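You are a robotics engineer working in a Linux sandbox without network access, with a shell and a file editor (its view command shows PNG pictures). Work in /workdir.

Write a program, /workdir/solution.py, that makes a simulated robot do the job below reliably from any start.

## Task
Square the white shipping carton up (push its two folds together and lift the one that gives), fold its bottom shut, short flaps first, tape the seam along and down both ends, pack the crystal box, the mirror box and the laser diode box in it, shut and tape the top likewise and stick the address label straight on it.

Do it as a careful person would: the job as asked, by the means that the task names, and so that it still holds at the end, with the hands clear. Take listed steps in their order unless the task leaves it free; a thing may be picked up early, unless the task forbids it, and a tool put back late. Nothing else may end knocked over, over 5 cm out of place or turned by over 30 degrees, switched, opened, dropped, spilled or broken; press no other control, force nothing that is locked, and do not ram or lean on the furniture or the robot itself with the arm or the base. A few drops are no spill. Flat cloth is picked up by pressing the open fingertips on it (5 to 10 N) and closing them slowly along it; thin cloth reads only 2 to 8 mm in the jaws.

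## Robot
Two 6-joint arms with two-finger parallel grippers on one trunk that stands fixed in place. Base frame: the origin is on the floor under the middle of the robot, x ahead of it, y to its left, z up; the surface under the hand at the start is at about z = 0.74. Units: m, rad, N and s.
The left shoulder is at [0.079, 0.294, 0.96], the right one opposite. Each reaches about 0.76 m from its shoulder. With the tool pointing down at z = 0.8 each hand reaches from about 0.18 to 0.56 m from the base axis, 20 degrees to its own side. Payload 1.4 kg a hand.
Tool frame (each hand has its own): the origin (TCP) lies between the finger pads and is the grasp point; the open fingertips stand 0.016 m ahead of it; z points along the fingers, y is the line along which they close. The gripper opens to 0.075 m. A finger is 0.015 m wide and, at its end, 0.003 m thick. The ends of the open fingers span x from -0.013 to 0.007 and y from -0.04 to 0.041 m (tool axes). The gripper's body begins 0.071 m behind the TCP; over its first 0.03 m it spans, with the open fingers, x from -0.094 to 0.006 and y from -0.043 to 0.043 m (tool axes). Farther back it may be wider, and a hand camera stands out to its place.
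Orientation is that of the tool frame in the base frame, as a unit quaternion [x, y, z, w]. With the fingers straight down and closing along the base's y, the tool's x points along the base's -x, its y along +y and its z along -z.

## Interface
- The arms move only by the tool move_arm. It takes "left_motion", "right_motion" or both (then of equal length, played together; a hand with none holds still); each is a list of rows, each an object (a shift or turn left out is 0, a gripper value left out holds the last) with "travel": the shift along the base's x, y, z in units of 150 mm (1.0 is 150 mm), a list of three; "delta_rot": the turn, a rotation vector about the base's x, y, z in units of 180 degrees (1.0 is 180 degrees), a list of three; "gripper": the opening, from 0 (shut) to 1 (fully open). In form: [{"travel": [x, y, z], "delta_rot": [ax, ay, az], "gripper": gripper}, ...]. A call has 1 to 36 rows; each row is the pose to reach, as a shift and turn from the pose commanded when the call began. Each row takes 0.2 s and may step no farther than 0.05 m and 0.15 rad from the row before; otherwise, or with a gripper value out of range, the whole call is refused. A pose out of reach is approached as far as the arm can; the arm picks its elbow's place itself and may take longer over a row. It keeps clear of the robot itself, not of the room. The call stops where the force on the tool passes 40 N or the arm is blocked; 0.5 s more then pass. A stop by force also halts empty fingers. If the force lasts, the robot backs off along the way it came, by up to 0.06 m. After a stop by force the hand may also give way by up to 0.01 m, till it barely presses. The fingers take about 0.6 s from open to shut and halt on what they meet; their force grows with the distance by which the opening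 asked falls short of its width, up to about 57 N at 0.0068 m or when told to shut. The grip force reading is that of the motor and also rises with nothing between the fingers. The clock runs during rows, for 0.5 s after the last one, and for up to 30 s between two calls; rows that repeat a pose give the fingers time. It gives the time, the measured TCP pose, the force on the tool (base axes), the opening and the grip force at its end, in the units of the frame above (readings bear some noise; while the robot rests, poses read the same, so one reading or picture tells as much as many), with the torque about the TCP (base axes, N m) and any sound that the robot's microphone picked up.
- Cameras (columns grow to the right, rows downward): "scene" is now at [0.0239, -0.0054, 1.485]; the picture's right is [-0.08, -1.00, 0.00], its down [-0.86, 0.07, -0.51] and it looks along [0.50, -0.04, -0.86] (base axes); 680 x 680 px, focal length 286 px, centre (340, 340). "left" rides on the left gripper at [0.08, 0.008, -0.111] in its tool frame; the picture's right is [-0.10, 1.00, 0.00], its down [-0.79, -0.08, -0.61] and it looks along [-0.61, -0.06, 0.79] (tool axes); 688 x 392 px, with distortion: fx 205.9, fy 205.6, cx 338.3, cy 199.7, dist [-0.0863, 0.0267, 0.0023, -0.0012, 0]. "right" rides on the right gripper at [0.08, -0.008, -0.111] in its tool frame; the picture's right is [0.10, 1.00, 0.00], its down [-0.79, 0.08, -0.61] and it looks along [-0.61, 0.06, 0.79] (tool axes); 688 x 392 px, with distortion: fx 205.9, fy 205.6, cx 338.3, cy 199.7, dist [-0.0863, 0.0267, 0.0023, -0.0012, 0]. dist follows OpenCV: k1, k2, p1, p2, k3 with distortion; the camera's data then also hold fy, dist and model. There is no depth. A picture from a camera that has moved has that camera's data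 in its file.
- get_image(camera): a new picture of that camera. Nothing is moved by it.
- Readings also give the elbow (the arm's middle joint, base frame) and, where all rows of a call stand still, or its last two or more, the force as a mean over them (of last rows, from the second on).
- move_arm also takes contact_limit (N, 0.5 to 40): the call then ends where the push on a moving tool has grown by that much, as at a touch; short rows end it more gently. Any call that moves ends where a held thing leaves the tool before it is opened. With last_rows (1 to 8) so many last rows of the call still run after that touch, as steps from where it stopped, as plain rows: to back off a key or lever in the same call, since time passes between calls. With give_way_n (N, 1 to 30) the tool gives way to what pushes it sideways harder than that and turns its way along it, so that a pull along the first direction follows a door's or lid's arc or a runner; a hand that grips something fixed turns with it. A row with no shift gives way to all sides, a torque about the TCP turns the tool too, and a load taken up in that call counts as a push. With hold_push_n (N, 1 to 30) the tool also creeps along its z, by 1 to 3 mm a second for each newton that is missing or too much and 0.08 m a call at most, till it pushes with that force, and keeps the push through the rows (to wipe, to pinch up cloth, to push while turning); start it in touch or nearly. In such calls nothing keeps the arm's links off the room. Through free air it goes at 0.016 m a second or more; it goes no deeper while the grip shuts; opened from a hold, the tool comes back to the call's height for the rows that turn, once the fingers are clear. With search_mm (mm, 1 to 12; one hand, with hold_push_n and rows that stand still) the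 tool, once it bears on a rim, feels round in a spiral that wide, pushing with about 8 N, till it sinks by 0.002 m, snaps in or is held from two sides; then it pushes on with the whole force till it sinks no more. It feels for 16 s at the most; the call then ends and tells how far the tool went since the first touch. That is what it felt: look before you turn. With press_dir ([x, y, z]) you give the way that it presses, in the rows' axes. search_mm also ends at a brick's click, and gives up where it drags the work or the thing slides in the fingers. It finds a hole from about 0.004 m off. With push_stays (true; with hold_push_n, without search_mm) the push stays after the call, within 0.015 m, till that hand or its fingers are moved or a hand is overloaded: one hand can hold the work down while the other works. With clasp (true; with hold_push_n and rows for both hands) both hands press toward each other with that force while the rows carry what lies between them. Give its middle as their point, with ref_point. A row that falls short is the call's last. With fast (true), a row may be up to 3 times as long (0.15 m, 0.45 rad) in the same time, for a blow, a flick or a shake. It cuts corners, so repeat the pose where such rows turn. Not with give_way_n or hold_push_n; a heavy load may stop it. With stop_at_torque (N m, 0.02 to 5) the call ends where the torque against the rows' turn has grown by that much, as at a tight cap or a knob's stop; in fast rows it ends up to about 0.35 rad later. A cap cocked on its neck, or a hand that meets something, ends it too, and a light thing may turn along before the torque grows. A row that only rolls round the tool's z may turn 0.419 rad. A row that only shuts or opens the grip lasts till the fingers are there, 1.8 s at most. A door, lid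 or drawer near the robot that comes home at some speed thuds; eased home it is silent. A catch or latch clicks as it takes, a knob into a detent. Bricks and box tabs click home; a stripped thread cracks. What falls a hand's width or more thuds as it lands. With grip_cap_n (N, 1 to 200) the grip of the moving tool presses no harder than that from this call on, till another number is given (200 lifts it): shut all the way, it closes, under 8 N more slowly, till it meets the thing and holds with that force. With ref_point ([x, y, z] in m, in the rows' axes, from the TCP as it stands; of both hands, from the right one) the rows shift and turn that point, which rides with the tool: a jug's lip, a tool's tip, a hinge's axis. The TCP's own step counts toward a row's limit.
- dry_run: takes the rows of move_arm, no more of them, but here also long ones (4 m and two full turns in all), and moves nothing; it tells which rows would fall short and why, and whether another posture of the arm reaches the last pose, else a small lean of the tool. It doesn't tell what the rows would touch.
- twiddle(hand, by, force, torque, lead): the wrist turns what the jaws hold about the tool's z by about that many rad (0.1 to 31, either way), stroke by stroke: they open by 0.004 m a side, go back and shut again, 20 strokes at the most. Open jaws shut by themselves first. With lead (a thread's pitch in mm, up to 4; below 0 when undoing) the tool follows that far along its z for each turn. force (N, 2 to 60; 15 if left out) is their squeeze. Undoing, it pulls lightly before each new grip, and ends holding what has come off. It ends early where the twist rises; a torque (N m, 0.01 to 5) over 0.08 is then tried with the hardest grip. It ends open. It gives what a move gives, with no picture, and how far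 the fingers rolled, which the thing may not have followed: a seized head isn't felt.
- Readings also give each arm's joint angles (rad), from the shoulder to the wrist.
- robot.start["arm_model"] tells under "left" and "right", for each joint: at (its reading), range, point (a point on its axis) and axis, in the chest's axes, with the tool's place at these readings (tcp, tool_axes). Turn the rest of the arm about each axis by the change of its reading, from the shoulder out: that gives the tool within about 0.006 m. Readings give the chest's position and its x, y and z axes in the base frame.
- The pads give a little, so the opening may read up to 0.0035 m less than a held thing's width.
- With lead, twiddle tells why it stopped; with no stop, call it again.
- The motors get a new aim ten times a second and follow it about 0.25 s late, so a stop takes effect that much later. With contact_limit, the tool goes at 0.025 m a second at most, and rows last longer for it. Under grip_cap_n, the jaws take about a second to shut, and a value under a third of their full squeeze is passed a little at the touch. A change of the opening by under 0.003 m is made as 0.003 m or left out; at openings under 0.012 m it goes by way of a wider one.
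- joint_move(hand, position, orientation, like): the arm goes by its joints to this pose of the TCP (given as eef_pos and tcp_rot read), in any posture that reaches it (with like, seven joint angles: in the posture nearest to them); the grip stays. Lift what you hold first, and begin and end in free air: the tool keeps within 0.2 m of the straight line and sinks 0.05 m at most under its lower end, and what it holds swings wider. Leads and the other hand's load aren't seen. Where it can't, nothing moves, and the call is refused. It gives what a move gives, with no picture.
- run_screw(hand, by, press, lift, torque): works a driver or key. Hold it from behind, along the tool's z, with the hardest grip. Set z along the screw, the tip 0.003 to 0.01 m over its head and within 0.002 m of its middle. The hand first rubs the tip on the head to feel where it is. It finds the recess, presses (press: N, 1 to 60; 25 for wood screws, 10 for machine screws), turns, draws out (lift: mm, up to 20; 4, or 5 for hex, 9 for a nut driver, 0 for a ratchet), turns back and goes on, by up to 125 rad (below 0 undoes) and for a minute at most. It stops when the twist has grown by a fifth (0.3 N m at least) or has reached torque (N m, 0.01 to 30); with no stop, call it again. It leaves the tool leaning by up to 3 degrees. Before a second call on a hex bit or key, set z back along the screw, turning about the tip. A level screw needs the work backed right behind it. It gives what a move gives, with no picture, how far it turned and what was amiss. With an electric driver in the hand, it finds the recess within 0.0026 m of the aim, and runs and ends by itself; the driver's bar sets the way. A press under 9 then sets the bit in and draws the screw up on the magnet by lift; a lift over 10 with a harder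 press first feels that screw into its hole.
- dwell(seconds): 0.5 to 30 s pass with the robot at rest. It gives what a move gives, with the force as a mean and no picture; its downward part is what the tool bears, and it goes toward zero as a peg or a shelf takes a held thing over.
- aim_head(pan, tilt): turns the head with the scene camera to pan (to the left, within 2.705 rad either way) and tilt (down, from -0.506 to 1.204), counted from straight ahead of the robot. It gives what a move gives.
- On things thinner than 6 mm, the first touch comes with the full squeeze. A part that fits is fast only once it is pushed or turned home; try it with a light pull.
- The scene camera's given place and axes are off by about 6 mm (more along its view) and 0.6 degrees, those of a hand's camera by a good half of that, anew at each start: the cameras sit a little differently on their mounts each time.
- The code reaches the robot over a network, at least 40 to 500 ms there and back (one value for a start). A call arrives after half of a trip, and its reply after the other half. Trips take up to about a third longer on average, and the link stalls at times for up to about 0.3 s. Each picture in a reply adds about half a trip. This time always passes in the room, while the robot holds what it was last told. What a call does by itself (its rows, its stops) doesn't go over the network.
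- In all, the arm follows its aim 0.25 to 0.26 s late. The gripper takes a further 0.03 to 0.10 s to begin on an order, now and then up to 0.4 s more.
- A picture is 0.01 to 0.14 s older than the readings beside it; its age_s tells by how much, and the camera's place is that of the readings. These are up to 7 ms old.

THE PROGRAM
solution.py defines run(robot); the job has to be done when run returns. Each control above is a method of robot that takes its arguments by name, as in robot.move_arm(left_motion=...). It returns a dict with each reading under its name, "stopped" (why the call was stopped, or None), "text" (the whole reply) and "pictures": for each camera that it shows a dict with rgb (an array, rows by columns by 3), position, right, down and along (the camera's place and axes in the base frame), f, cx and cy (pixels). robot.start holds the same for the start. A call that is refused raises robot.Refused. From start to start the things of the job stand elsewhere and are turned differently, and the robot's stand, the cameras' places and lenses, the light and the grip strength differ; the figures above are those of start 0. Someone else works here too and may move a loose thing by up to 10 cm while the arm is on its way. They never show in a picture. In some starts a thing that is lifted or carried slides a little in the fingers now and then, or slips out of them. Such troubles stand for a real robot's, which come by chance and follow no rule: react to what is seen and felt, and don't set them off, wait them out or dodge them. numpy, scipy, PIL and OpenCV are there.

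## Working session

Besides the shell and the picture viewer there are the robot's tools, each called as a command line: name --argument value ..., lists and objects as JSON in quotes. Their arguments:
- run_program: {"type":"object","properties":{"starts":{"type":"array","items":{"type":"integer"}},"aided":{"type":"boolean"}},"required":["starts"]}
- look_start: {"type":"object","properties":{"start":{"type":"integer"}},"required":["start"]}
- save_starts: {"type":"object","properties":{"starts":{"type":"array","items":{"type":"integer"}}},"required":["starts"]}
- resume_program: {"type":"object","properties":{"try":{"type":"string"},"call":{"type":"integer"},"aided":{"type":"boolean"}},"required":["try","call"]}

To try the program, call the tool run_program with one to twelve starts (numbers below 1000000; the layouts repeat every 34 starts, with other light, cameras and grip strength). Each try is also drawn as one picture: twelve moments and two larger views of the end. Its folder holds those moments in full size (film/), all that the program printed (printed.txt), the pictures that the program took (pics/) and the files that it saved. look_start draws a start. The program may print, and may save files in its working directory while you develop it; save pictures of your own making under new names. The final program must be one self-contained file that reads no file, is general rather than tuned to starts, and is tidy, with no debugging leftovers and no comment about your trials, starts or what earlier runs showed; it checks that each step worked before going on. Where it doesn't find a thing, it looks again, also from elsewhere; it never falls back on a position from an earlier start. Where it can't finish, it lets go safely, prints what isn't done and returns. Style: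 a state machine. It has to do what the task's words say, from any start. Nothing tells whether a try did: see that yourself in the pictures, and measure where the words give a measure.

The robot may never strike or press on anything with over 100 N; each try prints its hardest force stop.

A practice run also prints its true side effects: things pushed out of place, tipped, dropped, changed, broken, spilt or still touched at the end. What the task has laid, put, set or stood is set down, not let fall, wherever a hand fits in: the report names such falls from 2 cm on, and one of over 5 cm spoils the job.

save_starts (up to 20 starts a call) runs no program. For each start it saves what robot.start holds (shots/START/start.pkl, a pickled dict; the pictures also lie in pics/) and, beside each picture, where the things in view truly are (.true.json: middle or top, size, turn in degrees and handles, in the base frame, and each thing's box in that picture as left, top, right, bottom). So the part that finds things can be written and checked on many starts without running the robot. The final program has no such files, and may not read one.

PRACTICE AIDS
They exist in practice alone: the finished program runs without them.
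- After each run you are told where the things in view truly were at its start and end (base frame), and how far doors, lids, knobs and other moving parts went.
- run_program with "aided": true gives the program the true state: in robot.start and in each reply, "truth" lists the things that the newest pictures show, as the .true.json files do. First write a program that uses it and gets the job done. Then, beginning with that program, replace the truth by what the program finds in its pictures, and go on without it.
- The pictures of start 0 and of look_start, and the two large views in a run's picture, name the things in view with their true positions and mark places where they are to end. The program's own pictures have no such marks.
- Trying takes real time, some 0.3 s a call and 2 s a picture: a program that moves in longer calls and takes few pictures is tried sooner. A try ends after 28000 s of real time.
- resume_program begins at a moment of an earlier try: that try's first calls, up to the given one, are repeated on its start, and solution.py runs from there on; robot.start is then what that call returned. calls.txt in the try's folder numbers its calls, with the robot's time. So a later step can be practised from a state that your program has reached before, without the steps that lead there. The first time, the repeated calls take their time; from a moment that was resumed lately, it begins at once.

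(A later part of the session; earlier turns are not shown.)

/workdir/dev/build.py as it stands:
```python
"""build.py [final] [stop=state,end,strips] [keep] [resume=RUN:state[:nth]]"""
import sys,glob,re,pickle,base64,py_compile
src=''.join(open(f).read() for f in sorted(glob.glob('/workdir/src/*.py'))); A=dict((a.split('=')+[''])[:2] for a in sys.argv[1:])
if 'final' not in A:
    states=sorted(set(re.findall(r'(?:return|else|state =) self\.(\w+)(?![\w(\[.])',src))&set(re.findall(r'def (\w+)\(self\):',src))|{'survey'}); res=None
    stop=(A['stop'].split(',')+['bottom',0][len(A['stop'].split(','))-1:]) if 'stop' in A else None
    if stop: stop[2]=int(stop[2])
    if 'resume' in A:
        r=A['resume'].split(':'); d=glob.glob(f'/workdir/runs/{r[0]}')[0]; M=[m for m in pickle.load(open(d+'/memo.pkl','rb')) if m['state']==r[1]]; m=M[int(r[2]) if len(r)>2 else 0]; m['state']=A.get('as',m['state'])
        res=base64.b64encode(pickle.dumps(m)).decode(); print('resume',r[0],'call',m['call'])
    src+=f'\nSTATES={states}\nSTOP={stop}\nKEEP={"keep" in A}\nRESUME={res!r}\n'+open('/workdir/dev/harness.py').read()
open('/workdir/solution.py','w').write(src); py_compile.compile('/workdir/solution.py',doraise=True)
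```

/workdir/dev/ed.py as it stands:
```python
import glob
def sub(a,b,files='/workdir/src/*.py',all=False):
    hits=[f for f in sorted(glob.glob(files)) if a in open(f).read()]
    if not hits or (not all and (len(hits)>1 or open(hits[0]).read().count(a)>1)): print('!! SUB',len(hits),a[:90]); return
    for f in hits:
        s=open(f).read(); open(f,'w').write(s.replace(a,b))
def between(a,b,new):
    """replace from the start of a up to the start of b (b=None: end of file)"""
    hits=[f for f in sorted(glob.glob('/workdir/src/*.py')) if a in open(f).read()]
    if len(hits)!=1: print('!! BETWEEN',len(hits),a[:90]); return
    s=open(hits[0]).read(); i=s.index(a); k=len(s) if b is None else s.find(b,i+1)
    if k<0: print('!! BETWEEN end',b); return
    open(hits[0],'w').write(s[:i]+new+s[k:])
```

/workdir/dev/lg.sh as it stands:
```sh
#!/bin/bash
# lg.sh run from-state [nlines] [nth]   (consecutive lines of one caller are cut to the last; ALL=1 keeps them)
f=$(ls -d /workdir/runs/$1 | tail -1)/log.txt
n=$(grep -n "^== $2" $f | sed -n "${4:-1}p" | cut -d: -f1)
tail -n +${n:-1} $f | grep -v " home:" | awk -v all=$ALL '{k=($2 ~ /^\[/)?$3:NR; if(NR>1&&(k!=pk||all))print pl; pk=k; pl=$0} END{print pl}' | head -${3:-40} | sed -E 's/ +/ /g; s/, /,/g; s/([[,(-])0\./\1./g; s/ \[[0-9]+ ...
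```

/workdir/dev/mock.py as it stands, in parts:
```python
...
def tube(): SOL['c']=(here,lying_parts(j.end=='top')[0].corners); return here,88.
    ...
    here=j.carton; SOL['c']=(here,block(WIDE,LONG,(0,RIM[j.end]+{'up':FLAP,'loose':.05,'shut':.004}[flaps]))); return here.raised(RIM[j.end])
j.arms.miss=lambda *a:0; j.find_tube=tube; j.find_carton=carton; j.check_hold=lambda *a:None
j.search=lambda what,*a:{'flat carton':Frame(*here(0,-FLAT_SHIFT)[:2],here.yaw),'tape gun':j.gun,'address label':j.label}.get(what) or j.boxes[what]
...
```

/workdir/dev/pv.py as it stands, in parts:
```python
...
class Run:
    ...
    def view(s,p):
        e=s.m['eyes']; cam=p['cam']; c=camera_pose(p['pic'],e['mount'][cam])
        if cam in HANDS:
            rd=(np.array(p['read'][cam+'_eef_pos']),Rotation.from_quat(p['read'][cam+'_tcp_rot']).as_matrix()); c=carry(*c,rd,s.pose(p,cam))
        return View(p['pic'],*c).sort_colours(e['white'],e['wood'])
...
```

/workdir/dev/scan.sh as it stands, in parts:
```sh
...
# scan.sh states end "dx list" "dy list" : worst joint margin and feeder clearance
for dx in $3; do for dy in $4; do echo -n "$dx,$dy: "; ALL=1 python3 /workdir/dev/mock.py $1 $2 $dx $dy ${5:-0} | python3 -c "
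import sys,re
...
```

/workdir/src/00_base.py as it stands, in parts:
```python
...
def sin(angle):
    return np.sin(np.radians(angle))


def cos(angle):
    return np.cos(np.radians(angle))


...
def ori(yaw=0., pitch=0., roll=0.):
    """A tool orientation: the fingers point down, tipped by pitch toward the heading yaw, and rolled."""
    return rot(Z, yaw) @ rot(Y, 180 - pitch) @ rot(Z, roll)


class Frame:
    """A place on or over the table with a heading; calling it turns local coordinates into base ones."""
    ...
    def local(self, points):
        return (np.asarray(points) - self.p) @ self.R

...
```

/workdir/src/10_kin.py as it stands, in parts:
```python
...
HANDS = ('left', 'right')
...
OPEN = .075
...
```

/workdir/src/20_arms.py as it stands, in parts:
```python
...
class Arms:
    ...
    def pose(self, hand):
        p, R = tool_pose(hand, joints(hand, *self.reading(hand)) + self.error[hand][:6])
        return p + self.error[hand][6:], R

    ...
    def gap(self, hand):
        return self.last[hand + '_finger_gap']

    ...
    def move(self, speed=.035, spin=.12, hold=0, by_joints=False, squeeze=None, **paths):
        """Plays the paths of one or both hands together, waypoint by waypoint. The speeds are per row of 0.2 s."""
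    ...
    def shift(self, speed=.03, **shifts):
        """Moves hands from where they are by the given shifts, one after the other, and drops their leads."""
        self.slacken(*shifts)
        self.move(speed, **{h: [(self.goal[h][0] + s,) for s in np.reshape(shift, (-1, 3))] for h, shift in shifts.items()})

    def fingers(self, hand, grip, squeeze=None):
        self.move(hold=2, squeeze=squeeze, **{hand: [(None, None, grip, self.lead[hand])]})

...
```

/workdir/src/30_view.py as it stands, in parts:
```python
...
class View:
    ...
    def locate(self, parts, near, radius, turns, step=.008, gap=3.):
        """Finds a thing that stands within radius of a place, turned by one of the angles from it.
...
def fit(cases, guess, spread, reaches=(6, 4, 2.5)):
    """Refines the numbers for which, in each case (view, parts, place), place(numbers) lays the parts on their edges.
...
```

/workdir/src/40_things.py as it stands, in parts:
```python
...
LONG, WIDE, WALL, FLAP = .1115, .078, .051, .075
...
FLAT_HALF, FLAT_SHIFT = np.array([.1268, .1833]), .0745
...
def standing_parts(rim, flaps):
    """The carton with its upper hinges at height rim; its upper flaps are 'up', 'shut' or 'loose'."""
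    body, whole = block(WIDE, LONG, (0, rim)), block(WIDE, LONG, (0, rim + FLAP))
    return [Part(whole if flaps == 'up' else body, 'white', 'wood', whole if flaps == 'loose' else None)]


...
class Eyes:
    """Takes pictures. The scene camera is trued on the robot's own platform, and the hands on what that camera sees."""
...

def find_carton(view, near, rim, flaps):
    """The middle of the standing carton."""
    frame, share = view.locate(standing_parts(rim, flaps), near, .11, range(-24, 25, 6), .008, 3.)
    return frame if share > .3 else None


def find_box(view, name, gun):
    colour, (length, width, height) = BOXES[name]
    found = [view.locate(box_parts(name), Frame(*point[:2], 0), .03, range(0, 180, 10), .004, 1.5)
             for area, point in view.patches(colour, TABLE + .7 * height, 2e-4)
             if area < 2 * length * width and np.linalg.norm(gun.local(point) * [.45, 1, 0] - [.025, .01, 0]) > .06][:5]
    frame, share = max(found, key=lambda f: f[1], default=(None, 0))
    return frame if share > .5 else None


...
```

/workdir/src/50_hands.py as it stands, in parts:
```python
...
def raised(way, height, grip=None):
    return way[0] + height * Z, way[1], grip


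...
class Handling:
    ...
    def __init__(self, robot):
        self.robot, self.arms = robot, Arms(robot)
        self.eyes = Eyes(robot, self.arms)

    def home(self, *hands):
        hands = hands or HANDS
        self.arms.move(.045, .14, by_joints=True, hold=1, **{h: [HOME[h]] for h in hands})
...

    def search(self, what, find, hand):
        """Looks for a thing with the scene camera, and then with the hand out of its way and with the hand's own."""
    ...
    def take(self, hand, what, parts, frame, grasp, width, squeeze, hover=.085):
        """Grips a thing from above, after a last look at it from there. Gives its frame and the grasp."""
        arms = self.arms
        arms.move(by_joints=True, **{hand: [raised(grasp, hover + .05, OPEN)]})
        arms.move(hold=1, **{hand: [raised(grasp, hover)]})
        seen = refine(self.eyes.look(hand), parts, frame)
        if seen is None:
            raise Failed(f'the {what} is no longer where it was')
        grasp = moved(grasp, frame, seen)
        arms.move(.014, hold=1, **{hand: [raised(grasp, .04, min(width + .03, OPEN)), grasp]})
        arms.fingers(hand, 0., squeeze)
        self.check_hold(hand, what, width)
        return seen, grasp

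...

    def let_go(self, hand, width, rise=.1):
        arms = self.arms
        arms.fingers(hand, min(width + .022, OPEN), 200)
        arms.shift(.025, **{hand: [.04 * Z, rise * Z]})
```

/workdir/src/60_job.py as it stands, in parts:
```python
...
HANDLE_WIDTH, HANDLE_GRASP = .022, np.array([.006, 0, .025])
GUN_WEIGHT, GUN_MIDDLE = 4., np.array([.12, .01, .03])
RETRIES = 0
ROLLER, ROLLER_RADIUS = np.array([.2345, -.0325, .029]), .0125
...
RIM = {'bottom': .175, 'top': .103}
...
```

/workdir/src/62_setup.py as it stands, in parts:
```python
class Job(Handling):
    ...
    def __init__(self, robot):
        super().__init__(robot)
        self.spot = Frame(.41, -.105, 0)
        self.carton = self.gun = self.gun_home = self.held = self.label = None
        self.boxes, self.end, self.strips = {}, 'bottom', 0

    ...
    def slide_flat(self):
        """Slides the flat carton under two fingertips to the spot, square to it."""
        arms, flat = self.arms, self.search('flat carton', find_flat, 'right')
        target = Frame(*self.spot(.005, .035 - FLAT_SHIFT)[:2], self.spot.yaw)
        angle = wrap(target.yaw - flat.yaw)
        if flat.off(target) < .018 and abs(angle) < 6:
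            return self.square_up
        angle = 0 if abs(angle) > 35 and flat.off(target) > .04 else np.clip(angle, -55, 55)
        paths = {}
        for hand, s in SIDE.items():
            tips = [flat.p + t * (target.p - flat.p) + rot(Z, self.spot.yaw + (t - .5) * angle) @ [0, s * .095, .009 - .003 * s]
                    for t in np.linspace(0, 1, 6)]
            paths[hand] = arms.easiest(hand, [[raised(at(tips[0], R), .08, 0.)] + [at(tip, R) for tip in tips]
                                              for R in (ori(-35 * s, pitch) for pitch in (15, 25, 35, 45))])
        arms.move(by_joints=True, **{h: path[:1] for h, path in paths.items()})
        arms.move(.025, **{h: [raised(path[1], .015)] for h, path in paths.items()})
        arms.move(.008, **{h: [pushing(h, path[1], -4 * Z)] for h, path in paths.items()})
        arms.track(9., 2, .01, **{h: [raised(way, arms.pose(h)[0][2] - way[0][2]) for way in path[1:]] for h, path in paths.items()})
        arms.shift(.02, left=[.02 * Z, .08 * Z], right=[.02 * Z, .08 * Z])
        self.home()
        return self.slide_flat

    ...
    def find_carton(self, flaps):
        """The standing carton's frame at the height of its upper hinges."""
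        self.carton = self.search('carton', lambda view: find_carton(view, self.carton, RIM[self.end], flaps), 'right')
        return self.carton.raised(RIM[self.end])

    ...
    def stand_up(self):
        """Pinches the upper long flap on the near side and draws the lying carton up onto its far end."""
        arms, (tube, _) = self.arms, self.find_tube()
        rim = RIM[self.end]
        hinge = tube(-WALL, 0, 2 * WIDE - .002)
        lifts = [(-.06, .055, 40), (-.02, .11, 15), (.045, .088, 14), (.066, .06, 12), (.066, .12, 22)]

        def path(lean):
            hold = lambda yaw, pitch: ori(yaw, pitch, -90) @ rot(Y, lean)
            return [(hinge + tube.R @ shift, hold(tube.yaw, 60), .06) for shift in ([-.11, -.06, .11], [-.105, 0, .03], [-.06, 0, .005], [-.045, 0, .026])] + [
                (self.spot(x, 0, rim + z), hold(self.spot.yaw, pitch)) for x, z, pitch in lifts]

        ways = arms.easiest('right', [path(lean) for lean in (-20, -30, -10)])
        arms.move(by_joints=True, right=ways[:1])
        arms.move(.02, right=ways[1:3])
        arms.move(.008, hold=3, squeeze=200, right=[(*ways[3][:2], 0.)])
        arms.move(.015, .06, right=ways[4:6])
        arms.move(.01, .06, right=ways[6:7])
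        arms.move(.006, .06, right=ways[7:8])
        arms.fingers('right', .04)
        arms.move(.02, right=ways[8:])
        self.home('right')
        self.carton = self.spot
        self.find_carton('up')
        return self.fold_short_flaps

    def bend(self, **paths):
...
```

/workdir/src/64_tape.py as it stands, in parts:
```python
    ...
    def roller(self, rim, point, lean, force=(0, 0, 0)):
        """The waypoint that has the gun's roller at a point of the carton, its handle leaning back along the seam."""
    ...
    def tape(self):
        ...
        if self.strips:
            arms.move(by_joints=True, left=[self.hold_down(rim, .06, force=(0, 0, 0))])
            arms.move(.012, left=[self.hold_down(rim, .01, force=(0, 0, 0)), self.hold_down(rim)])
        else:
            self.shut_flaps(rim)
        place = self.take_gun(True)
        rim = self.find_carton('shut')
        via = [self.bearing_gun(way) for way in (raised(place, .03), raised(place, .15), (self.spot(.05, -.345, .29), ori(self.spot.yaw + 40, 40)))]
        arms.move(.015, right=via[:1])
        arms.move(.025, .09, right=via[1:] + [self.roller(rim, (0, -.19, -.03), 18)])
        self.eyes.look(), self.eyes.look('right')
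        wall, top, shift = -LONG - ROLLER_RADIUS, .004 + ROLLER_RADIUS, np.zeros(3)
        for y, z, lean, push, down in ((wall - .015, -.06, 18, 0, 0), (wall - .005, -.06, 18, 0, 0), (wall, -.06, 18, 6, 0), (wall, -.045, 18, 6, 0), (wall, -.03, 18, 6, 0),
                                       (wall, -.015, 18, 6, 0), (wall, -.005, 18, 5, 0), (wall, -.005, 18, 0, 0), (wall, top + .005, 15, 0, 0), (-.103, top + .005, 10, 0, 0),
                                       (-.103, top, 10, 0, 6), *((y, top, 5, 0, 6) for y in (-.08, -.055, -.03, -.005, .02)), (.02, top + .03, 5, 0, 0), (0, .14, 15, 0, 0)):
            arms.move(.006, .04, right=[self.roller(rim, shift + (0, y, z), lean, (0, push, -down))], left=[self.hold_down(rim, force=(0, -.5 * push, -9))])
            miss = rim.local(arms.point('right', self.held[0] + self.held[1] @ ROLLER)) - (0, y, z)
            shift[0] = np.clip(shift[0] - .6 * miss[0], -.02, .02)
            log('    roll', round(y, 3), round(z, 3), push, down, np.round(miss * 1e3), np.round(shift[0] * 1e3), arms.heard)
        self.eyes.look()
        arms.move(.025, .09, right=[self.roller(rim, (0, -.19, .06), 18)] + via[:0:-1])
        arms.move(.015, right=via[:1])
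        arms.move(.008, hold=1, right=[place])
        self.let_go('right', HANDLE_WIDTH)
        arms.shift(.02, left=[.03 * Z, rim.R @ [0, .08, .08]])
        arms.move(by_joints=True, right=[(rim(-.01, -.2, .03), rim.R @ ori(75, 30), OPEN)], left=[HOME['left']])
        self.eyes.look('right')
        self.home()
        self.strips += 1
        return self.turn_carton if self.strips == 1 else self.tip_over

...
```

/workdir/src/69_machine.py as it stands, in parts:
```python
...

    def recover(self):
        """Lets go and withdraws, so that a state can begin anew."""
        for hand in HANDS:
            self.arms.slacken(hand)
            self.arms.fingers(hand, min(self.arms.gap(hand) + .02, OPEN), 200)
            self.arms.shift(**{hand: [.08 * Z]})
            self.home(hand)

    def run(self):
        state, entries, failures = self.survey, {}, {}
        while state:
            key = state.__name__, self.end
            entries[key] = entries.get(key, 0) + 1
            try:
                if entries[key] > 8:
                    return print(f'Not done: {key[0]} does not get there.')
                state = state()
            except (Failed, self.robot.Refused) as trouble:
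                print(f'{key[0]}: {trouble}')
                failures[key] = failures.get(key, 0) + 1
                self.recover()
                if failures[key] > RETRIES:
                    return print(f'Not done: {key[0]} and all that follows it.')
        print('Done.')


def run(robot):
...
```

run_program --starts '[0,20]' --aided true

```text
start 0: the program ran to its end; ended at 90 s after 63 calls; force stops 0; side effects: none; picture: runs/074_start0/film.png
truly, at the start (base frame, m): white shipping carton middle [0.437, -0.125, 0.742], turned -103.0 degrees; crystal box middle [0.468, 0.185, 0.757], turned 37.0 degrees; white shipping carton inside top [0.394, -0.115, 0.818], turned -103.0 degrees; mirror box middle [0.447, 0.085, 0.757], turned 26.0 degrees; laser diode box middle [0.326, 0.143, 0.755], turned 22.0 degrees; address label middle [0.585, 0.142, 0.815], turned -89.0 degrees; white shipping carton front bottom flap middle [0.35, -0.105, 0.742], turned to 0.0 degrees (shut 90.0, open 0.0); white shipping carton left bottom flap middle [0.362, -0.072, 0.748], turned to 0.0 degrees (shut 90.0, open 0.0); white shipping carton back bottom flap middle [0.316, -0.251, 0.751], turned to 0.0 degrees (shut 90.0, open 0.0); white shipping carton left wall middle [0.445, -0.091, 0.748], turned to 2.0 degrees (shut 90.0, open 0.0); white shipping carton back wall middle [0.403, -0.271, 0.751], turned to 178.0 degrees (shut 90.0, open 0.0); white shipping carton left top flap middle [0.528, -0.11, 0.748], turned to 0.0 degrees (shut 90.0, open 0.0); white shipping carton front top flap middle [0.523, -0.145, 0.742], turned to 0.0 degrees (shut 90.0, open 0.0); white shipping carton back top flap middle [0.489, -0.291, 0.751],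 turned to 0.0 degrees (shut 90.0, open 0.0); label feeder middle [0.611, 0.142, 0.777], turned -89.0 degrees
truly, at the end (base frame, m): white shipping carton middle [0.437, -0.125, 0.742], turned -103.0 degrees; crystal box middle [0.468, 0.185, 0.757], turned 37.0 degrees; white shipping carton inside top [0.394, -0.115, 0.818], turned -103.0 degrees; mirror box middle [0.391, 0.297, 0.757], turned 0.0 degrees; laser diode box middle [0.326, 0.143, 0.755], turned 22.0 degrees; address label middle [0.585, 0.142, 0.815], turned -89.0 degrees; red tape gun middle [0.391, -0.549, 0.769], turned -101.0 degrees; white shipping carton right bottom flap middle [0.312, -0.286, 0.744], turned to -0.0 degrees (shut 90.0, open 0.0); white shipping carton back bottom flap middle [0.316, -0.251, 0.751], turned to 0.0 degrees (shut 90.0, open 0.0); white shipping carton right wall middle [0.395, -0.305, 0.744], turned to 2.0 degrees (shut 90.0, open 0.0); white shipping carton back wall middle [0.403, -0.271, 0.751], turned to 178.0 degrees (shut 90.0, open 0.0); white shipping carton back top flap middle [0.489, -0.291, 0.751], turned to 0.0 degrees (shut 90.0, open 0.0)
truly, parts that move: white shipping carton front bottom flap turns from 90 (shut) to 0 (open) degrees: 0 at the start, 0 to 0 on the way, 0 at the end; white shipping carton left bottom flap turns from 90 (shut) to 0 (open) degrees: 0 at the start, 0 to 0 on the way, 0 at the end; white shipping carton back bottom flap turns from 90 (shut) to 0 (open) degrees: 0 at the start, 0 to 0 on the way, 0 at the end; white shipping carton left wall turns from 90 (shut) to 0 (open) degrees: 2 at the start, 2 to 2 on the way, 2 at the end; white shipping carton back wall turns from 90 (shut) to 0 (open) degrees: 178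 at the start, 178 to 178 on the way, 178 at the end; white shipping carton left top flap turns from 90 (shut) to 0 (open) degrees: 0 at the start, 0 to 0 on the way, 0 at the end; white shipping carton front top flap turns from 90 (shut) to 0 (open) degrees: 0 at the start, 0 to 0 on the way, 0 at the end; white shipping carton back top flap turns from 90 (shut) to 0 (open) degrees: 0 at the start, 0 to 0 on the way, 0 at the end
turn_gun: the tape gun is not in the fingers
Not done: turn_gun and all that follows it.

start 20: the program ran to its end; ended at 206 s after 100 calls; force stops 0; side effects: pk carton back bottom is still touched; picture: runs/074_start20/film.png
truly, at the start (base frame, m): white shipping carton middle [0.41, -0.111, 0.742], turned -88.0 degrees; crystal box middle [0.315, 0.209, 0.757], turned 171.0 degrees; white shipping carton inside top [0.365, -0.113, 0.818], turned -88.0 degrees; mirror box middle [0.371, 0.118, 0.757], turned -10.0 degrees; laser diode box middle [0.462, 0.199, 0.755], turned 42.0 degrees; address label middle [0.578, 0.125, 0.815], turned -105.0 degrees; white shipping carton front bottom flap middle [0.321, -0.114, 0.742], turned to 0.0 degrees (shut 90.0, open 0.0); white shipping carton left bottom flap middle [0.324, -0.079, 0.748], turned to 0.0 degrees (shut 90.0, open 0.0); white shipping carton back bottom flap middle [0.326, -0.264, 0.751], turned to 0.0 degrees (shut 90.0, open 0.0); white shipping carton left wall middle [0.409, -0.076, 0.748], turned to 2.0 degrees (shut 90.0, open 0.0); white shipping carton back wall middle [0.415, -0.261, 0.751], turned to 178.0 degrees (shut 90.0, open 0.0); white shipping carton left top flap middle [0.493, -0.073, 0.748], turned to 0.0 degrees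 (shut 90.0, open 0.0); white shipping carton front top flap middle [0.498, -0.108, 0.742], turned to 0.0 degrees (shut 90.0, open 0.0); white shipping carton back top flap middle [0.503, -0.258, 0.751], turned to 0.0 degrees (shut 90.0, open 0.0); label feeder middle [0.604, 0.119, 0.777], turned -105.0 degrees
truly, at the end (base frame, m): white shipping carton middle [0.228, -0.407, 0.849], turned -99.0 degrees; crystal box middle [0.315, 0.209, 0.757], turned 171.0 degrees; white shipping carton inside top [0.268, -0.413, 0.928], turned -99.0 degrees; mirror box middle [0.385, 0.16, 0.757], turned -14.0 degrees; laser diode box middle [0.462, 0.199, 0.755], turned 42.0 degrees; address label middle [0.578, 0.125, 0.815], turned -105.0 degrees; white shipping carton back bottom flap middle [0.288, -0.481, 0.999], turned to -1.7 degrees (shut 90.0, open 0.0); white shipping carton right bottom flap middle [0.217, -0.551, 0.957], turned to -1.4 degrees (shut 90.0, open 0.0); white shipping carton front bottom flap middle [0.172, -0.398, 0.916], turned to -18.3 degrees (shut 90.0, open 0.0); white shipping carton back wall middle [0.334, -0.489, 0.924], turned to 115.3 degrees (shut 90.0, open 0.0); white shipping carton right wall middle [0.262, -0.558, 0.886], turned to 64.7 degrees (shut 90.0, open 0.0); white shipping carton left bottom flap middle [0.253, -0.333, 0.957], turned to 5.6 degrees (shut 90.0, open 0.0); white shipping carton left wall middle [0.3, -0.338, 0.887], turned to 64.7 degrees (shut 90.0, open 0.0); white shipping carton back top flap middle [0.381, -0.496, 0.849], turned to -0.2 degrees (shut 90.0, open 0.0); white shipping carton right top flap middle [0.307, -0.566, 0.814], turned to -0.8 degrees (shut 90.0, open 0.0); white shipping carton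 front top flap middle [0.274, -0.414, 0.773], turned to -1.7 degrees (shut 90.0, open 0.0)
truly, parts that move: white shipping carton front bottom flap turns from 90 (shut) to 0 (open) degrees: 0 at the start, -37.7 to 2.6 on the way, -18.3 at the end; white shipping carton left bottom flap turns from 90 (shut) to 0 (open) degrees: 0 at the start, 0 to 17 on the way, 5.6 at the end; white shipping carton back bottom flap turns from 90 (shut) to 0 (open) degrees: 0 at the start, -21.6 to 12.3 on the way, -1.7 at the end; white shipping carton left wall turns from 90 (shut) to 0 (open) degrees: 2 at the start, 2 to 135 on the way, 64.7 at the end; white shipping carton back wall turns from 90 (shut) to 0 (open) degrees: 178 at the start, 45 to 178 on the way, 115.3 at the end; white shipping carton left top flap turns from 90 (shut) to 0 (open) degrees: 0 at the start, 0 to 7.1 on the way, 0.2 at the end; white shipping carton front top flap turns from 90 (shut) to 0 (open) degrees: 0 at the start, -15.6 to 1.7 on the way, -1.7 at the end; white shipping carton back top flap turns from 90 (shut) to 0 (open) degrees: 0 at the start, -3.6 to 1 on the way, -0.2 at the end
fold_short_flaps: a flap does not go down
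Not done: fold_short_flaps and all that follows it.
```

```bash
cd /workdir; dev/lg.sh 074_start0 make_room 40; echo; dev/lg.sh 074_start20 make_room 75
```

```text
== make_room bottom call 32 t 43 | C[.437,-.125,.742] y-103 w2
 ? find_box mirror box (.448,.086,23.0) T(.437,-.125,-13.0)
 35 :779 l e[-2,3,0] F[0,0,0] g75 | C[.437,-.125,.742] y-103 w2
 36 :780 l e[-1,0,2] F[0,0,-1] g75 | C[.437,-.125,.742] y-103 w2
 ? refine (.448,.085,25.9) T(.437,-.125,-13.0)
 38 :785 l e[2,-2,4] F[0,0,-1] g75 | C[.437,-.125,.742] y-103 w2
 39 :786 l e[0,-1,1] F[0,0,0] g50 | C[.437,-.125,.742] y-103 w2
 40 :921 l e[-3,1,-5] F[0,0,2] g50 | C[.437,-.125,.742] y-103 w2
 41 :922 l e[-2,0,0] F[0,0,0] g50 | C[.437,-.125,.742] y-103 w2
 42 :923 l e[1,0,4] F[0,0,-3] g50 | C[.437,-.125,.742] y-103 w2
 43 :796 l e[1,-1,3] F[0,0,-2] g72 | C[.437,-.125,.742] y-103 w2
 44 :797 l e[-1,0,-4] F[0,0,2] g72 | C[.437,-.125,.742] y-103 w2
 ? find_box mirror box (.391,.296,3.3) T(.437,-.125,-13.0)
== make_room bottom call 46 t 65 | C[.437,-.125,.742] y-103 w2
== turn_gun bottom call 46 t 65 | C[.437,-.125,.742] y-103 w2
 ? find_flat (.420,-.197,-12.7) T(.437,-.125,-13.0)
 ? find_gun (.345,-.555,5.8) T(.437,-.125,-13.0)
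 50 :779 r e[-4,-1,1] F[1,0,-1] g75 | C[.437,-.125,.742] y-103 w2
 51 :780 r e[0,-2,3] F[0,0,-1] g75 | C[.437,-.125,.742] y-103 w2
 ? refine (.359,-.555,6.9) T(.437,-.125,-13.0)
 53 :785 r e[-1,-2,3] F[0,0,-1] g52 | C[.437,-.125,.742] y-103 w2
 54 :786 r e[0,-2,2] F[0,0,-1] g22 | C[.437,-.125,.742] y-103 w2
 55 :942 r e[4,-1,-4] F[1,1,7] g22 | C[.437,-.125,.742] y-103 w2
 57 :943 r e[4,-16,7] a5 F[0,0,2] g0 | C[.437,-.125,.742] y-103 w2
!! turn_gun Failed('the tape gun is not in the fingers')
 58 :1222 l e[0,0,0] F[0,0,0] g75 m14 | C[.437,-.125,.742] y-103 w2
 59 :1223 l e[0,1,-3] a6 F[0,0,2] g75 m-3 | C[.437,-.125,.742] y-103 w2
 61 :1222 r e[0,-1,0] F[0,0,2] g20 | C[.437,-.125,.742] y-103 w2
 62 :1223 r e[-1,1,-3] F[0,0,1] g20 | C[.437,-.125,.742] y-103 w2
END C[.437,-.125,.742] y-103 w2 {'left': [-.8,1.5,-1.0,5.4,3.6,1.0,20.8,-3.2,-1.0],'right': [-.2,-2.1,1.4,-2.5,.7,.3,-4.6,-.4,-4.4]}

== make_room bottom call 32 t 53 | C[.41,-.111,.742] y-88 w2
== turn_gun bottom call 32 t 53 | C[.41,-.111,.742] y-88 w2
 ? find_flat (.412,-.185,2.3) T(.410,-.111,2.0)
 ? find_gun (.464,-.516,355.6) T(.410,-.111,2.0)
 36 :779 r e[-3,-2,1] F[0,0,-1] g75 | C[.41,-.111,.742] y-88 w2
 37 :780 r e[0,-2,3] F[0,0,-1] g75 | C[.41,-.111,.742] y-88 w2
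 ? refine (.473,-.520,357.2) T(.410,-.111,2.0)
 39 :785 r e[0,-2,3] F[0,0,-1] g52 | C[.41,-.111,.742] y-88 w2
 40 :786 r e[0,-2,1] F[0,0,0] g22 | C[.41,-.111,.742] y-88 w2
 41 :942 r e[6,-4,-4] F[1,1,6] g22 | C[.41,-.111,.742] y-88 w2
 42 :943 r e[-3,-4,-3] F[0,-1,6] g22 | C[.41,-.111,.742] y-88 w2
 43 :945 r e[-4,4,2] F[1,0,-2] g22 | C[.41,-.111,.742] y-88 w2
 44 :796 r e[-4,4,2] F[1,-1,-2] g44 | C[.41,-.111,.742] y-88 w2
 45 :797 r e[-1,2,-2] F[0,0,1] g44 | C[.41,-.111,.742] y-88 w2
 ? find_gun (.398,-.452,249.6) T(.410,-.111,2.0)
== slide_flat bottom call 47 t 80 | C[.41,-.111,.742] y-88 w2
 ? find_flat (.412,-.185,2.3) T(.410,-.111,2.0)
 49 :975 l e[-2,2,0] F[0,0,0] g0 r e[1,-3,1] F[0,1,0] g0 | C[.41,-.111,.742] y-88 w2
 50 :976 l e[0,-1,4] F[0,0,-1] g0 r e[1,-1,3] F[0,0,-2] g0 | C[.41,-.111,.742] y-88 w2
 51 :977 l e[-4,3,2] F[0,0,-5] g0 r e[-6,-1,1] F[1,0,-5] g0 | C[.41,-.111,.742] y-88 w2
 59 :978 l e[0,2,0] F[0,1,-4] g0 r e[3,3,0] F[0,1,-5] g0 | C[.421,-.079,.742] y-89 w2
 60 :979 l e[-2,1,-5] F[0,0,1] g0 r e[-1,-1,-3] F[0,0,2] g0 | C[.421,-.079,.742] y-89 w2
== slide_flat bottom call 61 t 104 | C[.421,-.079,.742] y-89 w2
 ? find_flat (.422,-.153,1.0) T(.421,-.079,1.0)
== square_up bottom call 62 t 104 | C[.421,-.079,.742] y-89 w2
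 ? find_flat (.422,-.153,1.0) T(.421,-.079,1.0)
 64 :1006 l e[0,2,1] F[0,-1,-1] g0 r e[0,0,1] F[0,0,-1] g74 | C[.421,-.079,.742] y-89 w2
 65 :1007 l e[0,2,2] F[0,-1,-1] g0 r e[1,-1,3] F[0,0,-2] g74 | C[.421,-.079,.742] y-89 w2
 66 :1008 l e[-1,1,2] F[0,-1,-1] g0 r e[4,-17,3] F[0,3,-1] g74 | C[.421,-.08,.742] y-89 w2
 69 :1010 l e[2,-1,4] F[0,-8,-1] g0 r e[1,7,0] F[0,6,0] g74 | C[.423,-.075,.743] y-90 t1 w18
 70 :1012 l e[3,8,2] F[0,-4,-3] g0 r e[1,-23,-3] a5 F[0,4,1] g74 | C[.422,-.072,.753] y-90 t6 w17
 71 :1016 l e[3,8,0] F[0,-3,-2] g0 r e[5,-11,2] F[0,2,-2] g74 m18 | C[.422,-.071,.743] y-90 t1 w85
 72 :1017 r e[0,-8,-1] F[0,2,-1] g74 | C[.423,-.072,.744] y-90 t1 w87
 73 :1024 r e[0,-4,0] F[0,2,-9] g74 | C[.423,-.072,.743] y-90 t1 w85
 74 :1019 l e[-1,1,-4] F[0,1,1] g0 | C[.423,-.071,.742] y-90 w84
 75 :1029 r e[-7,-7,5] F[0,3,-11] g74 | C[.413,-.082,.744] y-96 t3 w135 frb=3 bat=-4 let=7
 76 :1030 r e[1,1,-2] F[0,0,1] g74 | C[.415,-.074,.742] y-95 w86
 77 :1031 r e[2,0,-1] F[0,0,1] g74 | C[.415,-.074,.742] y-95 w85
== check_square bottom call 78 t 150 | C[.415,-.074,.742] y-95 w85
 ? find_tube False ('(.416,-.078,-5.1)',86.8) T(.415,-.074,-5.0)
== stand_up bottom call 79 t 150 | C[.415,-.074,.742] y-95 w85
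 ? find_tube False ('(.416,-.078,-5.1)',86.7) T(.415,-.074,-5.0)
 81 :1057 r e[0,-1,0] F[-1,0,0] g59 | C[.415,-.074,.742] y-95 w85
 82 :1058 r e[0,1,2] F[1,0,-1] g59 | C[.415,-.074,.742] y-95 w85
 83 :1059 r e[3,-1,9] F[1,1,-2] g3 | C[.419,-.066,.746] y-97 t4 w80 bab=-22
 84 :1060 r e[1,2,0] F[0,0,0] g3 | C[.303,-.048,.855] y-91 t65 w64 bab=-9
 85 :1061 r e[-3,4,4] F[1,0,-1] g3 | C[.333,-.051,.864] y-91 t79 w68
 86 :1062 r e[6,4,11] F[0,0,-3] g3 | C[.353,-.051,.866] y-91 t89 w67 bab=12
 87 :1063 r e[0,1,3] F[0,0,-1] g40 | C[.342,-.052,.866] y-91 t90 w68
 88 :1064 r e[1,-1,-2] F[0,0,1] g40 | C[.342,-.052,.866] y-91 t90 w68
 ? find_carton 0.175 up (.421,-.053,-1.3) T(.418,-.053,-1.0)
== fold_short_flaps bottom call 90 t 177 | C[.342,-.052,.866] y-91 t90 w68
 ? find_carton 0.175 up (.421,-.052,-1.2) T(.418,-.053,-1.0)
 92 :1077 l e[-2,2,1] F[0,0,0] g0 r e[-1,-2,1] F[0,0,0] g0 | C[.342,-.052,.866] y-91 t90 w68
 93 :1078 l e[0,0,0] F[0,0,0] g0 m19 r e[-2,-2,1] F[0,0,0] g0 | C[.341,-.036,.866] y-91 t90 w70
 94 :1071 l e[2,13,-1] F[0,-2,-5] g0 r e[19,-2,38] a6 F[4,5,-16] g0 | C[.387,-.012,.865] y-62 t88 w15 bab=-6 leb=17 rib=7 frb=-19 frt=-15
!! fold_short_flaps Failed('a flap does not go down')
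 95 :1222 l e[2,-1,1] F[0,-2,-5] g20 | C[.386,-.011,.865] y-62 t87 w11 bab=-6 leb=17 rib=7 frb=-19 frt=-16
 96 :1223 l e[0,2,-3] F[0,0,1] g20 | C[.385,-.011,.865] y-62 t88 w12 bab=-6 leb=6 rib=7 frb=-20 frt=-14
 98 :1222 r e[-1,5,-3] F[3,4,-13] g18 | C[.419,.002,.866] y-78 t90 w25 bab=-7 leb=6 rib=9 frb=-37 frt=-8
 99 :1223 r e[-3,-4,-10] F[-1,0,2] g18 | C[.414,-.008,.927] y-79 t93 w53 leb=6 rib=7 frb=-38 frt=-3
END C[.228,-.407,.849] y-99 t57 w66 leb=6 frb=-18 {'left': [-.0,1.5,-.3,-.2,2.5,4.4,1.3,-8.8,6.4],'right': [-.2,-.9,1.4,.3,-.2,-1.0,8.3,1.0,-1.1]}
```

```bash
cd /workdir; sed -n 54,60p runs/074_start0/calls.txt | cut -c1-250; python3 tab.py 2>/dev/null | cut -c1-200 | head -36; dev/lg.sh 073_start0 fold_long 2 | head -3
```

```text
54 73.0 s move_arm
55 74.6 s move_arm
56 80.3 s move_arm
57 81.2 s move_arm
58 82.4 s move_arm
59 83.6 s move_arm
60 84.8 s move_arm
 0 |crystal 0.47 0.18 37 |label f 0.61 0.14 -89 |laser d 0.33 0.14 22 |mirror  0.45 0.09 26 |shippin 0.44 -0.12 -103
 1 |crystal 0.32 0.25 158 |label f 0.61 0.10 -108 |laser d 0.31 0.02 83 |mirror  0.47 0.15 129 |tape gu 0.47 -0.45 19 |shippin 0.48 -0.11 -76
 2 |crystal 0.49 0.11 2 |label f 0.59 -0.12 -139 |laser d 0.35 -0.09 -66 |leaflet 0.45 -0.64 -136 |mirror  0.48 -0.05 -175
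 3 |crystal 0.42 0.20 -83 |laser d 0.47 0.29 -76 |mirror  0.51 0.11 -53
 4 |crystal 0.37 0.12 -167 |label f 0.55 0.13 -103 |laser d 0.46 0.25 -8 |mirror  0.28 -0.00 -119
 5 |crystal 0.31 0.12 116 |label f 0.53 0.17 -90 |laser d 0.38 0.33 46 |mirror  0.42 0.13 -150 |shippin 0.41 -0.04 -90
 6 |crystal 0.38 0.24 105 |label f 0.60 0.16 -103 |laser d 0.31 0.13 -134 |mirror  0.39 0.12 -168 |shippin 0.49 -0.07 -97
 7 |crystal 0.40 0.22 116 |label f 0.63 0.11 -88 |laser d 0.51 0.28 -29 |mirror  0.42 0.33 -42 |tape gu 0.48 -0.47 33 |shippin 0.38 -0.10 -75
 8 |crystal 0.42 0.29 -51 |label f 0.58 0.12 -83 |laser d 0.36 0.19 -13 |mirror  0.34 0.07 -61 |shippin 0.45 -0.09 -88
 9 |crystal 0.35 0.26 -124 |label f 0.47 0.23 -89 |laser d 0.26 0.19 9 |leaflet 0.70 -0.01 -98 |mirror  0.54 0.34 -179 |shippin 0.32 0.01 -84
10 |crystal 0.46 0.28 -68 |label f 0.61 0.18 -65 |laser d 0.36 0.20 -74 |mirror  0.45 0.17 85 |shippin 0.45 -0.04 -84
11 |crystal 0.37 0.24 -42 |label f 0.68 0.13 -120 |laser d 0.40 0.08 -15 |mirror  0.53 0.13 144 |tape gu 0.50 -0.46 24 |shippin 0.45 -0.10 -61
12 |crystal 0.44 0.26 11 |label f 0.60 0.15 -72 |laser d 0.44 0.13 172 |mirror  0.35 0.08 -89 |tape gu 0.47 -0.48 24
13 |crystal 0.40 0.21 -114 |label f 0.62 0.12 -111 |laser d 0.34 0.06 -13 |mirror  0.48 0.13 23
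14 |crystal 0.29 0.22 78 |label f 0.56 0.15 -97 |laser d 0.23 0.04 -24 |mirror  0.38 0.07 -153 |tape gu 0.42 -0.45 5 |shippin 0.35 -0.10 -78
15 |crystal 0.38 0.18 -33 |label f 0.44 0.32 -95 |laser d 0.23 0.19 171 |mirror  0.25 0.40 21 |tape gu 0.34 -0.36 -10 |shippin 0.31 -0.03 -68
16 |crystal 0.36 -0.05 149 |label f 0.62 0.17 -90 |laser d 0.44 0.24 61 |mirror  0.46 0.10 -125
17 |crystal 0.45 0.23 172 |label f 0.65 0.21 -103 |laser d 0.37 0.33 4 |mirror  0.36 0.20 110 |shippin 0.45 0.01 -61
18 |crystal 0.50 0.32 172 |label f 0.53 0.16 -91 |laser d 0.35 0.20 -171 |mirror  0.41 0.10 162 |shippin 0.45 -0.11 16
19 |crystal 0.38 0.08 -38 |label f 0.65 0.10 -90 |laser d 0.48 0.21 -70 |mirror  0.51 0.04 -86 |tape gu 0.54 -0.45 17
20 |crystal 0.32 0.21 171 |label f 0.60 0.12 -105 |laser d 0.46 0.20 42 |mirror  0.37 0.12 -10 |shippin 0.41 -0.11 -88
21 |crystal 0.46 0.38 -109 |label f 0.47 0.21 -92 |laser d 0.24 0.26 -59 |leaflet 0.68 -0.01 -92 |mirror  0.35 0.24 -78 |shippin 0.34 -0.02 -62
22 |crystal 0.34 0.06 5 |label f 0.57 0.24 -89 |laser d 0.40 0.18 -122 |mirror  0.47 0.06 162
23 |crystal 0.35 0.32 160 |label f 0.56 0.26 -91 |laser d 0.28 0.20 -55 |leaflet 0.68 -0.06 -87 |mirror  0.44 0.24 -12 |shippin 0.40 -0.00 -113
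24 |crystal 0.34 0.31 72 |label f 0.52 0.17 -76 |laser d 0.23 0.18 152 |mirror  0.39 0.20 -175 |shippin 0.32 0.00 -69
25 |crystal 0.40 0.15 -160 |label f 0.71 0.10 -83 |laser d 0.50 0.27 18 |mirror  0.55 0.17 -31
26 |crystal 0.47 0.25 133 |label f 0.61 0.08 -111 |laser d 0.33 0.06 -135 |mirror  0.31 0.16 -72 |tape gu 0.51 -0.51 -13 |shippin 0.43 -0.15 -80
27 |crystal 0.45 0.30 -175 |label f 0.61 0.12 -94 |laser d 0.40 0.11 3 |mirror  0.32 0.20 174
28 |crystal 0.42 0.22 -127 |label f 0.70 0.12 -98 |laser d 0.42 0.09 -60 |mirror  0.56 0.13 83
29 |crystal 0.40 0.27 -15 |label f 0.63 0.08 -97 |laser d 0.39 0.07 -96 |mirror  0.52 0.24 -128 |tape gu 0.46 -0.41 -9 |shippin 0.39 -0.16 -10
30 |crystal 0.41 0.22 -165 |label f 0.63 0.09 -103 |laser d 0.43 0.10 -30 |mirror  0.33 0.18 -108 |tape gu 0.45 -0.48 4 |shippin 0.46 -0.09 -83
31 |crystal 0.36 0.35 121 |label f 0.45 0.21 -77 |laser d 0.27 0.23 53 |mirror  0.58 0.30 22 |tape gu 0.39 -0.36 5 |shippin 0.37 -0.02 -74
32 |crystal 0.41 0.09 -82 |label f 0.59 0.13 -126 |laser d 0.32 0.11 7 |mirror  0.45 0.20 65
33 |crystal 0.47 -0.04 -64 |laser d 0.55 0.16 34 |leaflet 0.54 -0.51 -135 |mirror  0.41 0.02 141 |tape gu 0.17 -0.48 -16
address label {(0.076, 0.114, 0.0)}
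crystal box {(0.04, 0.085, 0.035)}
== fold_long_flaps bottom call 111 t 200 | 
 ? find_carton 0.175 up (.398,-.057,.6) T(.398,-.060,.0)
```

```bash
cd /workdir; python3 - <<'E'
import sys; sys.path.insert(0,'dev')
from ed import *
sub("RETRIES = 0","RETRIES = 2")
between("def find_carton(view","def find_box(view",'''def find_carton(view, near, rim, flaps):
    """The middle of the standing carton, and the angle between its walls."""
    def place(v):
        return lambda points: Frame(*v[:3])(points + points[:, :1] * [sin(v[3]) - 1, -cos(v[3]), 0])

    parts = standing_parts(rim, flaps)
    start, _ = view.locate(parts, near, .11, range(-24, 25, 6), .008, 3.)
    values, share = max((fit([(view, parts, place)], [*start.pose, a], [.03, .03, 15, 20 if flaps == 'up' else 3], (8, 6, 4, 2.5))
                         for a in ((75, 90) if flaps == 'up' else (90,))), key=lambda fitted: fitted[1])
    return (Frame(*values[:3]), values[3]) if share > .3 else None


''')
sub("        self.carton = self.search('carton',","        self.carton, self.opening = self.search('carton',")
sub("self.boxes, self.end, self.strips = {}, 'bottom', 0","self.boxes, self.end, self.strips, self.opening = {}, 'bottom', 0, 90.")
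sub("self.spot(.005, .035 - FLAT_SHIFT)","self.spot(.005, .022 - FLAT_SHIFT)")
sub('''        rim = RIM[self.end]
        hinge''','''        rim, place = RIM[self.end], Frame(*self.spot(0, self.spot.local(tube.p)[1] + .005)[:2], self.spot.yaw)
        hinge''')
sub("(self.spot(x, 0, rim + z), hold(self.spot.yaw, pitch))","(place(x, 0, rim + z), hold(place.yaw, pitch))")
sub('''        self.carton = self.spot
        self.find_carton('up')
        return self.fold_short_flaps
''','''        self.carton = place
        return self.true_up

    def true_up(self):
        """Draws the far wall along by its flap until the standing carton is square."""
        arms, rim = self.arms, self.find_carton('up')
        if abs(self.opening - 90) < 4:
            return self.fold_short_flaps
        slant = WIDE * cos(self.opening)

        def pinch(y, z, grip=None):
            return rim(WIDE * sin(self.opening) - .002, y, z), rim.R @ ori(0, 20, -90), grip

        arms.move(by_joints=True, right=[pinch(-slant, .125, .04)])
        arms.move(.015, right=[pinch(-slant, .062)])
        arms.fingers('right', 0., 20)
        arms.move(.005, hold=2, right=[pinch(1.4 * slant, .062)])
        arms.fingers('right', .04, 200)
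        arms.move(.02, right=[pinch(1.4 * slant, .125)])
        self.home('right')
        return self.true_up
''')
between("    def recover(self):","    def run(self):",'''    def recover(self):
        """Eases off, puts back what is still held and withdraws, so that a state can begin anew."""
        for hand in reversed(HANDS):
            for step in (self.ease_off, self.put_back, self.home):
                try:
                    step(hand)
                except (Failed, self.robot.Refused) as trouble:
                    print(f'{step.__name__}: {trouble}')

''')
between("    def let_go(self",None,'''    def let_go(self, hand, width, rise=.1):
        self.way_back[hand] = None
        self.arms.fingers(hand, min(width + .022, OPEN), 200)
        self.arms.shift(.025, **{hand: [.04 * Z, rise * Z]})

    def holds(self, hand):
        return self.way_back[hand] is not None and self.arms.gap(hand) > .008

    def ease_off(self, hand):
        """Takes the load off a hand and draws it back and up, out of whatever it touches."""
        arms = self.arms
        arms.shift(.01, **{hand: [0 * Z]})
        if not self.holds(hand):
            arms.fingers(hand, min(arms.gap(hand) + .012, OPEN), 200)
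        back = .03 * Z - .04 * arms.pose(hand)[1][:, 2]
        arms.shift(.015, **{hand: [back * [0, 0, 1] if self.holds(hand) else back, back + .04 * Z]})

    def put_back(self, hand):
        if self.holds(hand):
            self.arms.move(.025, .09, **{hand: self.way_back[hand][:-1]})
            self.arms.move(.008, hold=1, **{hand: self.way_back[hand][-1:]})
            self.let_go(hand, self.arms.gap(hand))
        self.way_back[hand] = None
''')
sub('''        self.eyes = Eyes(robot, self.arms)
''','''        self.eyes, self.way_back = Eyes(robot, self.arms), {h: None for h in HANDS}
''')
sub('''        arms.fingers(hand, 0., squeeze)
''','''        arms.fingers(hand, 0., squeeze)
        self.way_back[hand] = [raised(grasp, .12), raised(grasp, .03), grasp]
''')
sub('''        arms.move(.015, right=via[:1])
        arms.move(.025, .09, right=via[1:] +''','''        arms.move(.015, right=via[:1])
        self.way_back['right'] = via[::-1] + [place]
        arms.move(.025, .09, right=via[1:] +''')
sub('''        arms.move(.025, .09, right=[self.roller(rim, (0, -.19, .06), 18)] + via[:0:-1])
        arms.move(.015, right=via[:1])
        arms.move(.008, hold=1, right=[place])
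        self.let_go('right', HANDLE_WIDTH)
''','''        arms.move(.025, .09, right=[self.roller(rim, (0, -.19, .06), 18)])
        self.put_back('right')
''')
M='/workdir/dev/mock.py'
sub("j.arms.miss=lambda *a:0;","j.holds=lambda h:j.way_back[h] is not None; j.arms.miss=lambda *a:0;",M)
E
python3 dev/mock.py slide_flat,square_up,stand_up bottom 0 .02 0;  SET="j.opening=75" python3 dev/mock.py true_up bottom 0 .02 0; python3 dev/build.py keep
```

```text
margin, carton(min,end), table, feeder
square_up:1033 l[50,99,99,-5,-3] r[37,99,99,-2,99] 
square_up:1034 l[50,99,99,-5,0] r[35,99,99,-2,99] 
square_up:1036 l[51,99,99,-5,12] r[35,99,99,5,99] 
square_up:1038 l[51,99,99,-5,13] r[32,99,99,48,99] 
square_up:1042 l[51,99,99,-5,15] r[19,99,99,83,99] 
square_up:1045 l[39,99,99,5,3] 
home:763 l[10,99,99,99,77]pi+ r[12,99,99,99,99] 
margin, carton(min,end), table, feeder
true_up:1105 r[5,27,27,99,99]pi+ 
true_up:1106 r[9,-26,-26,99,99]pi+ 
true_up:1110 r[-6,-20,25,99,99]el- 
home:763 r[2,27,99,99,99]pi+ 
```

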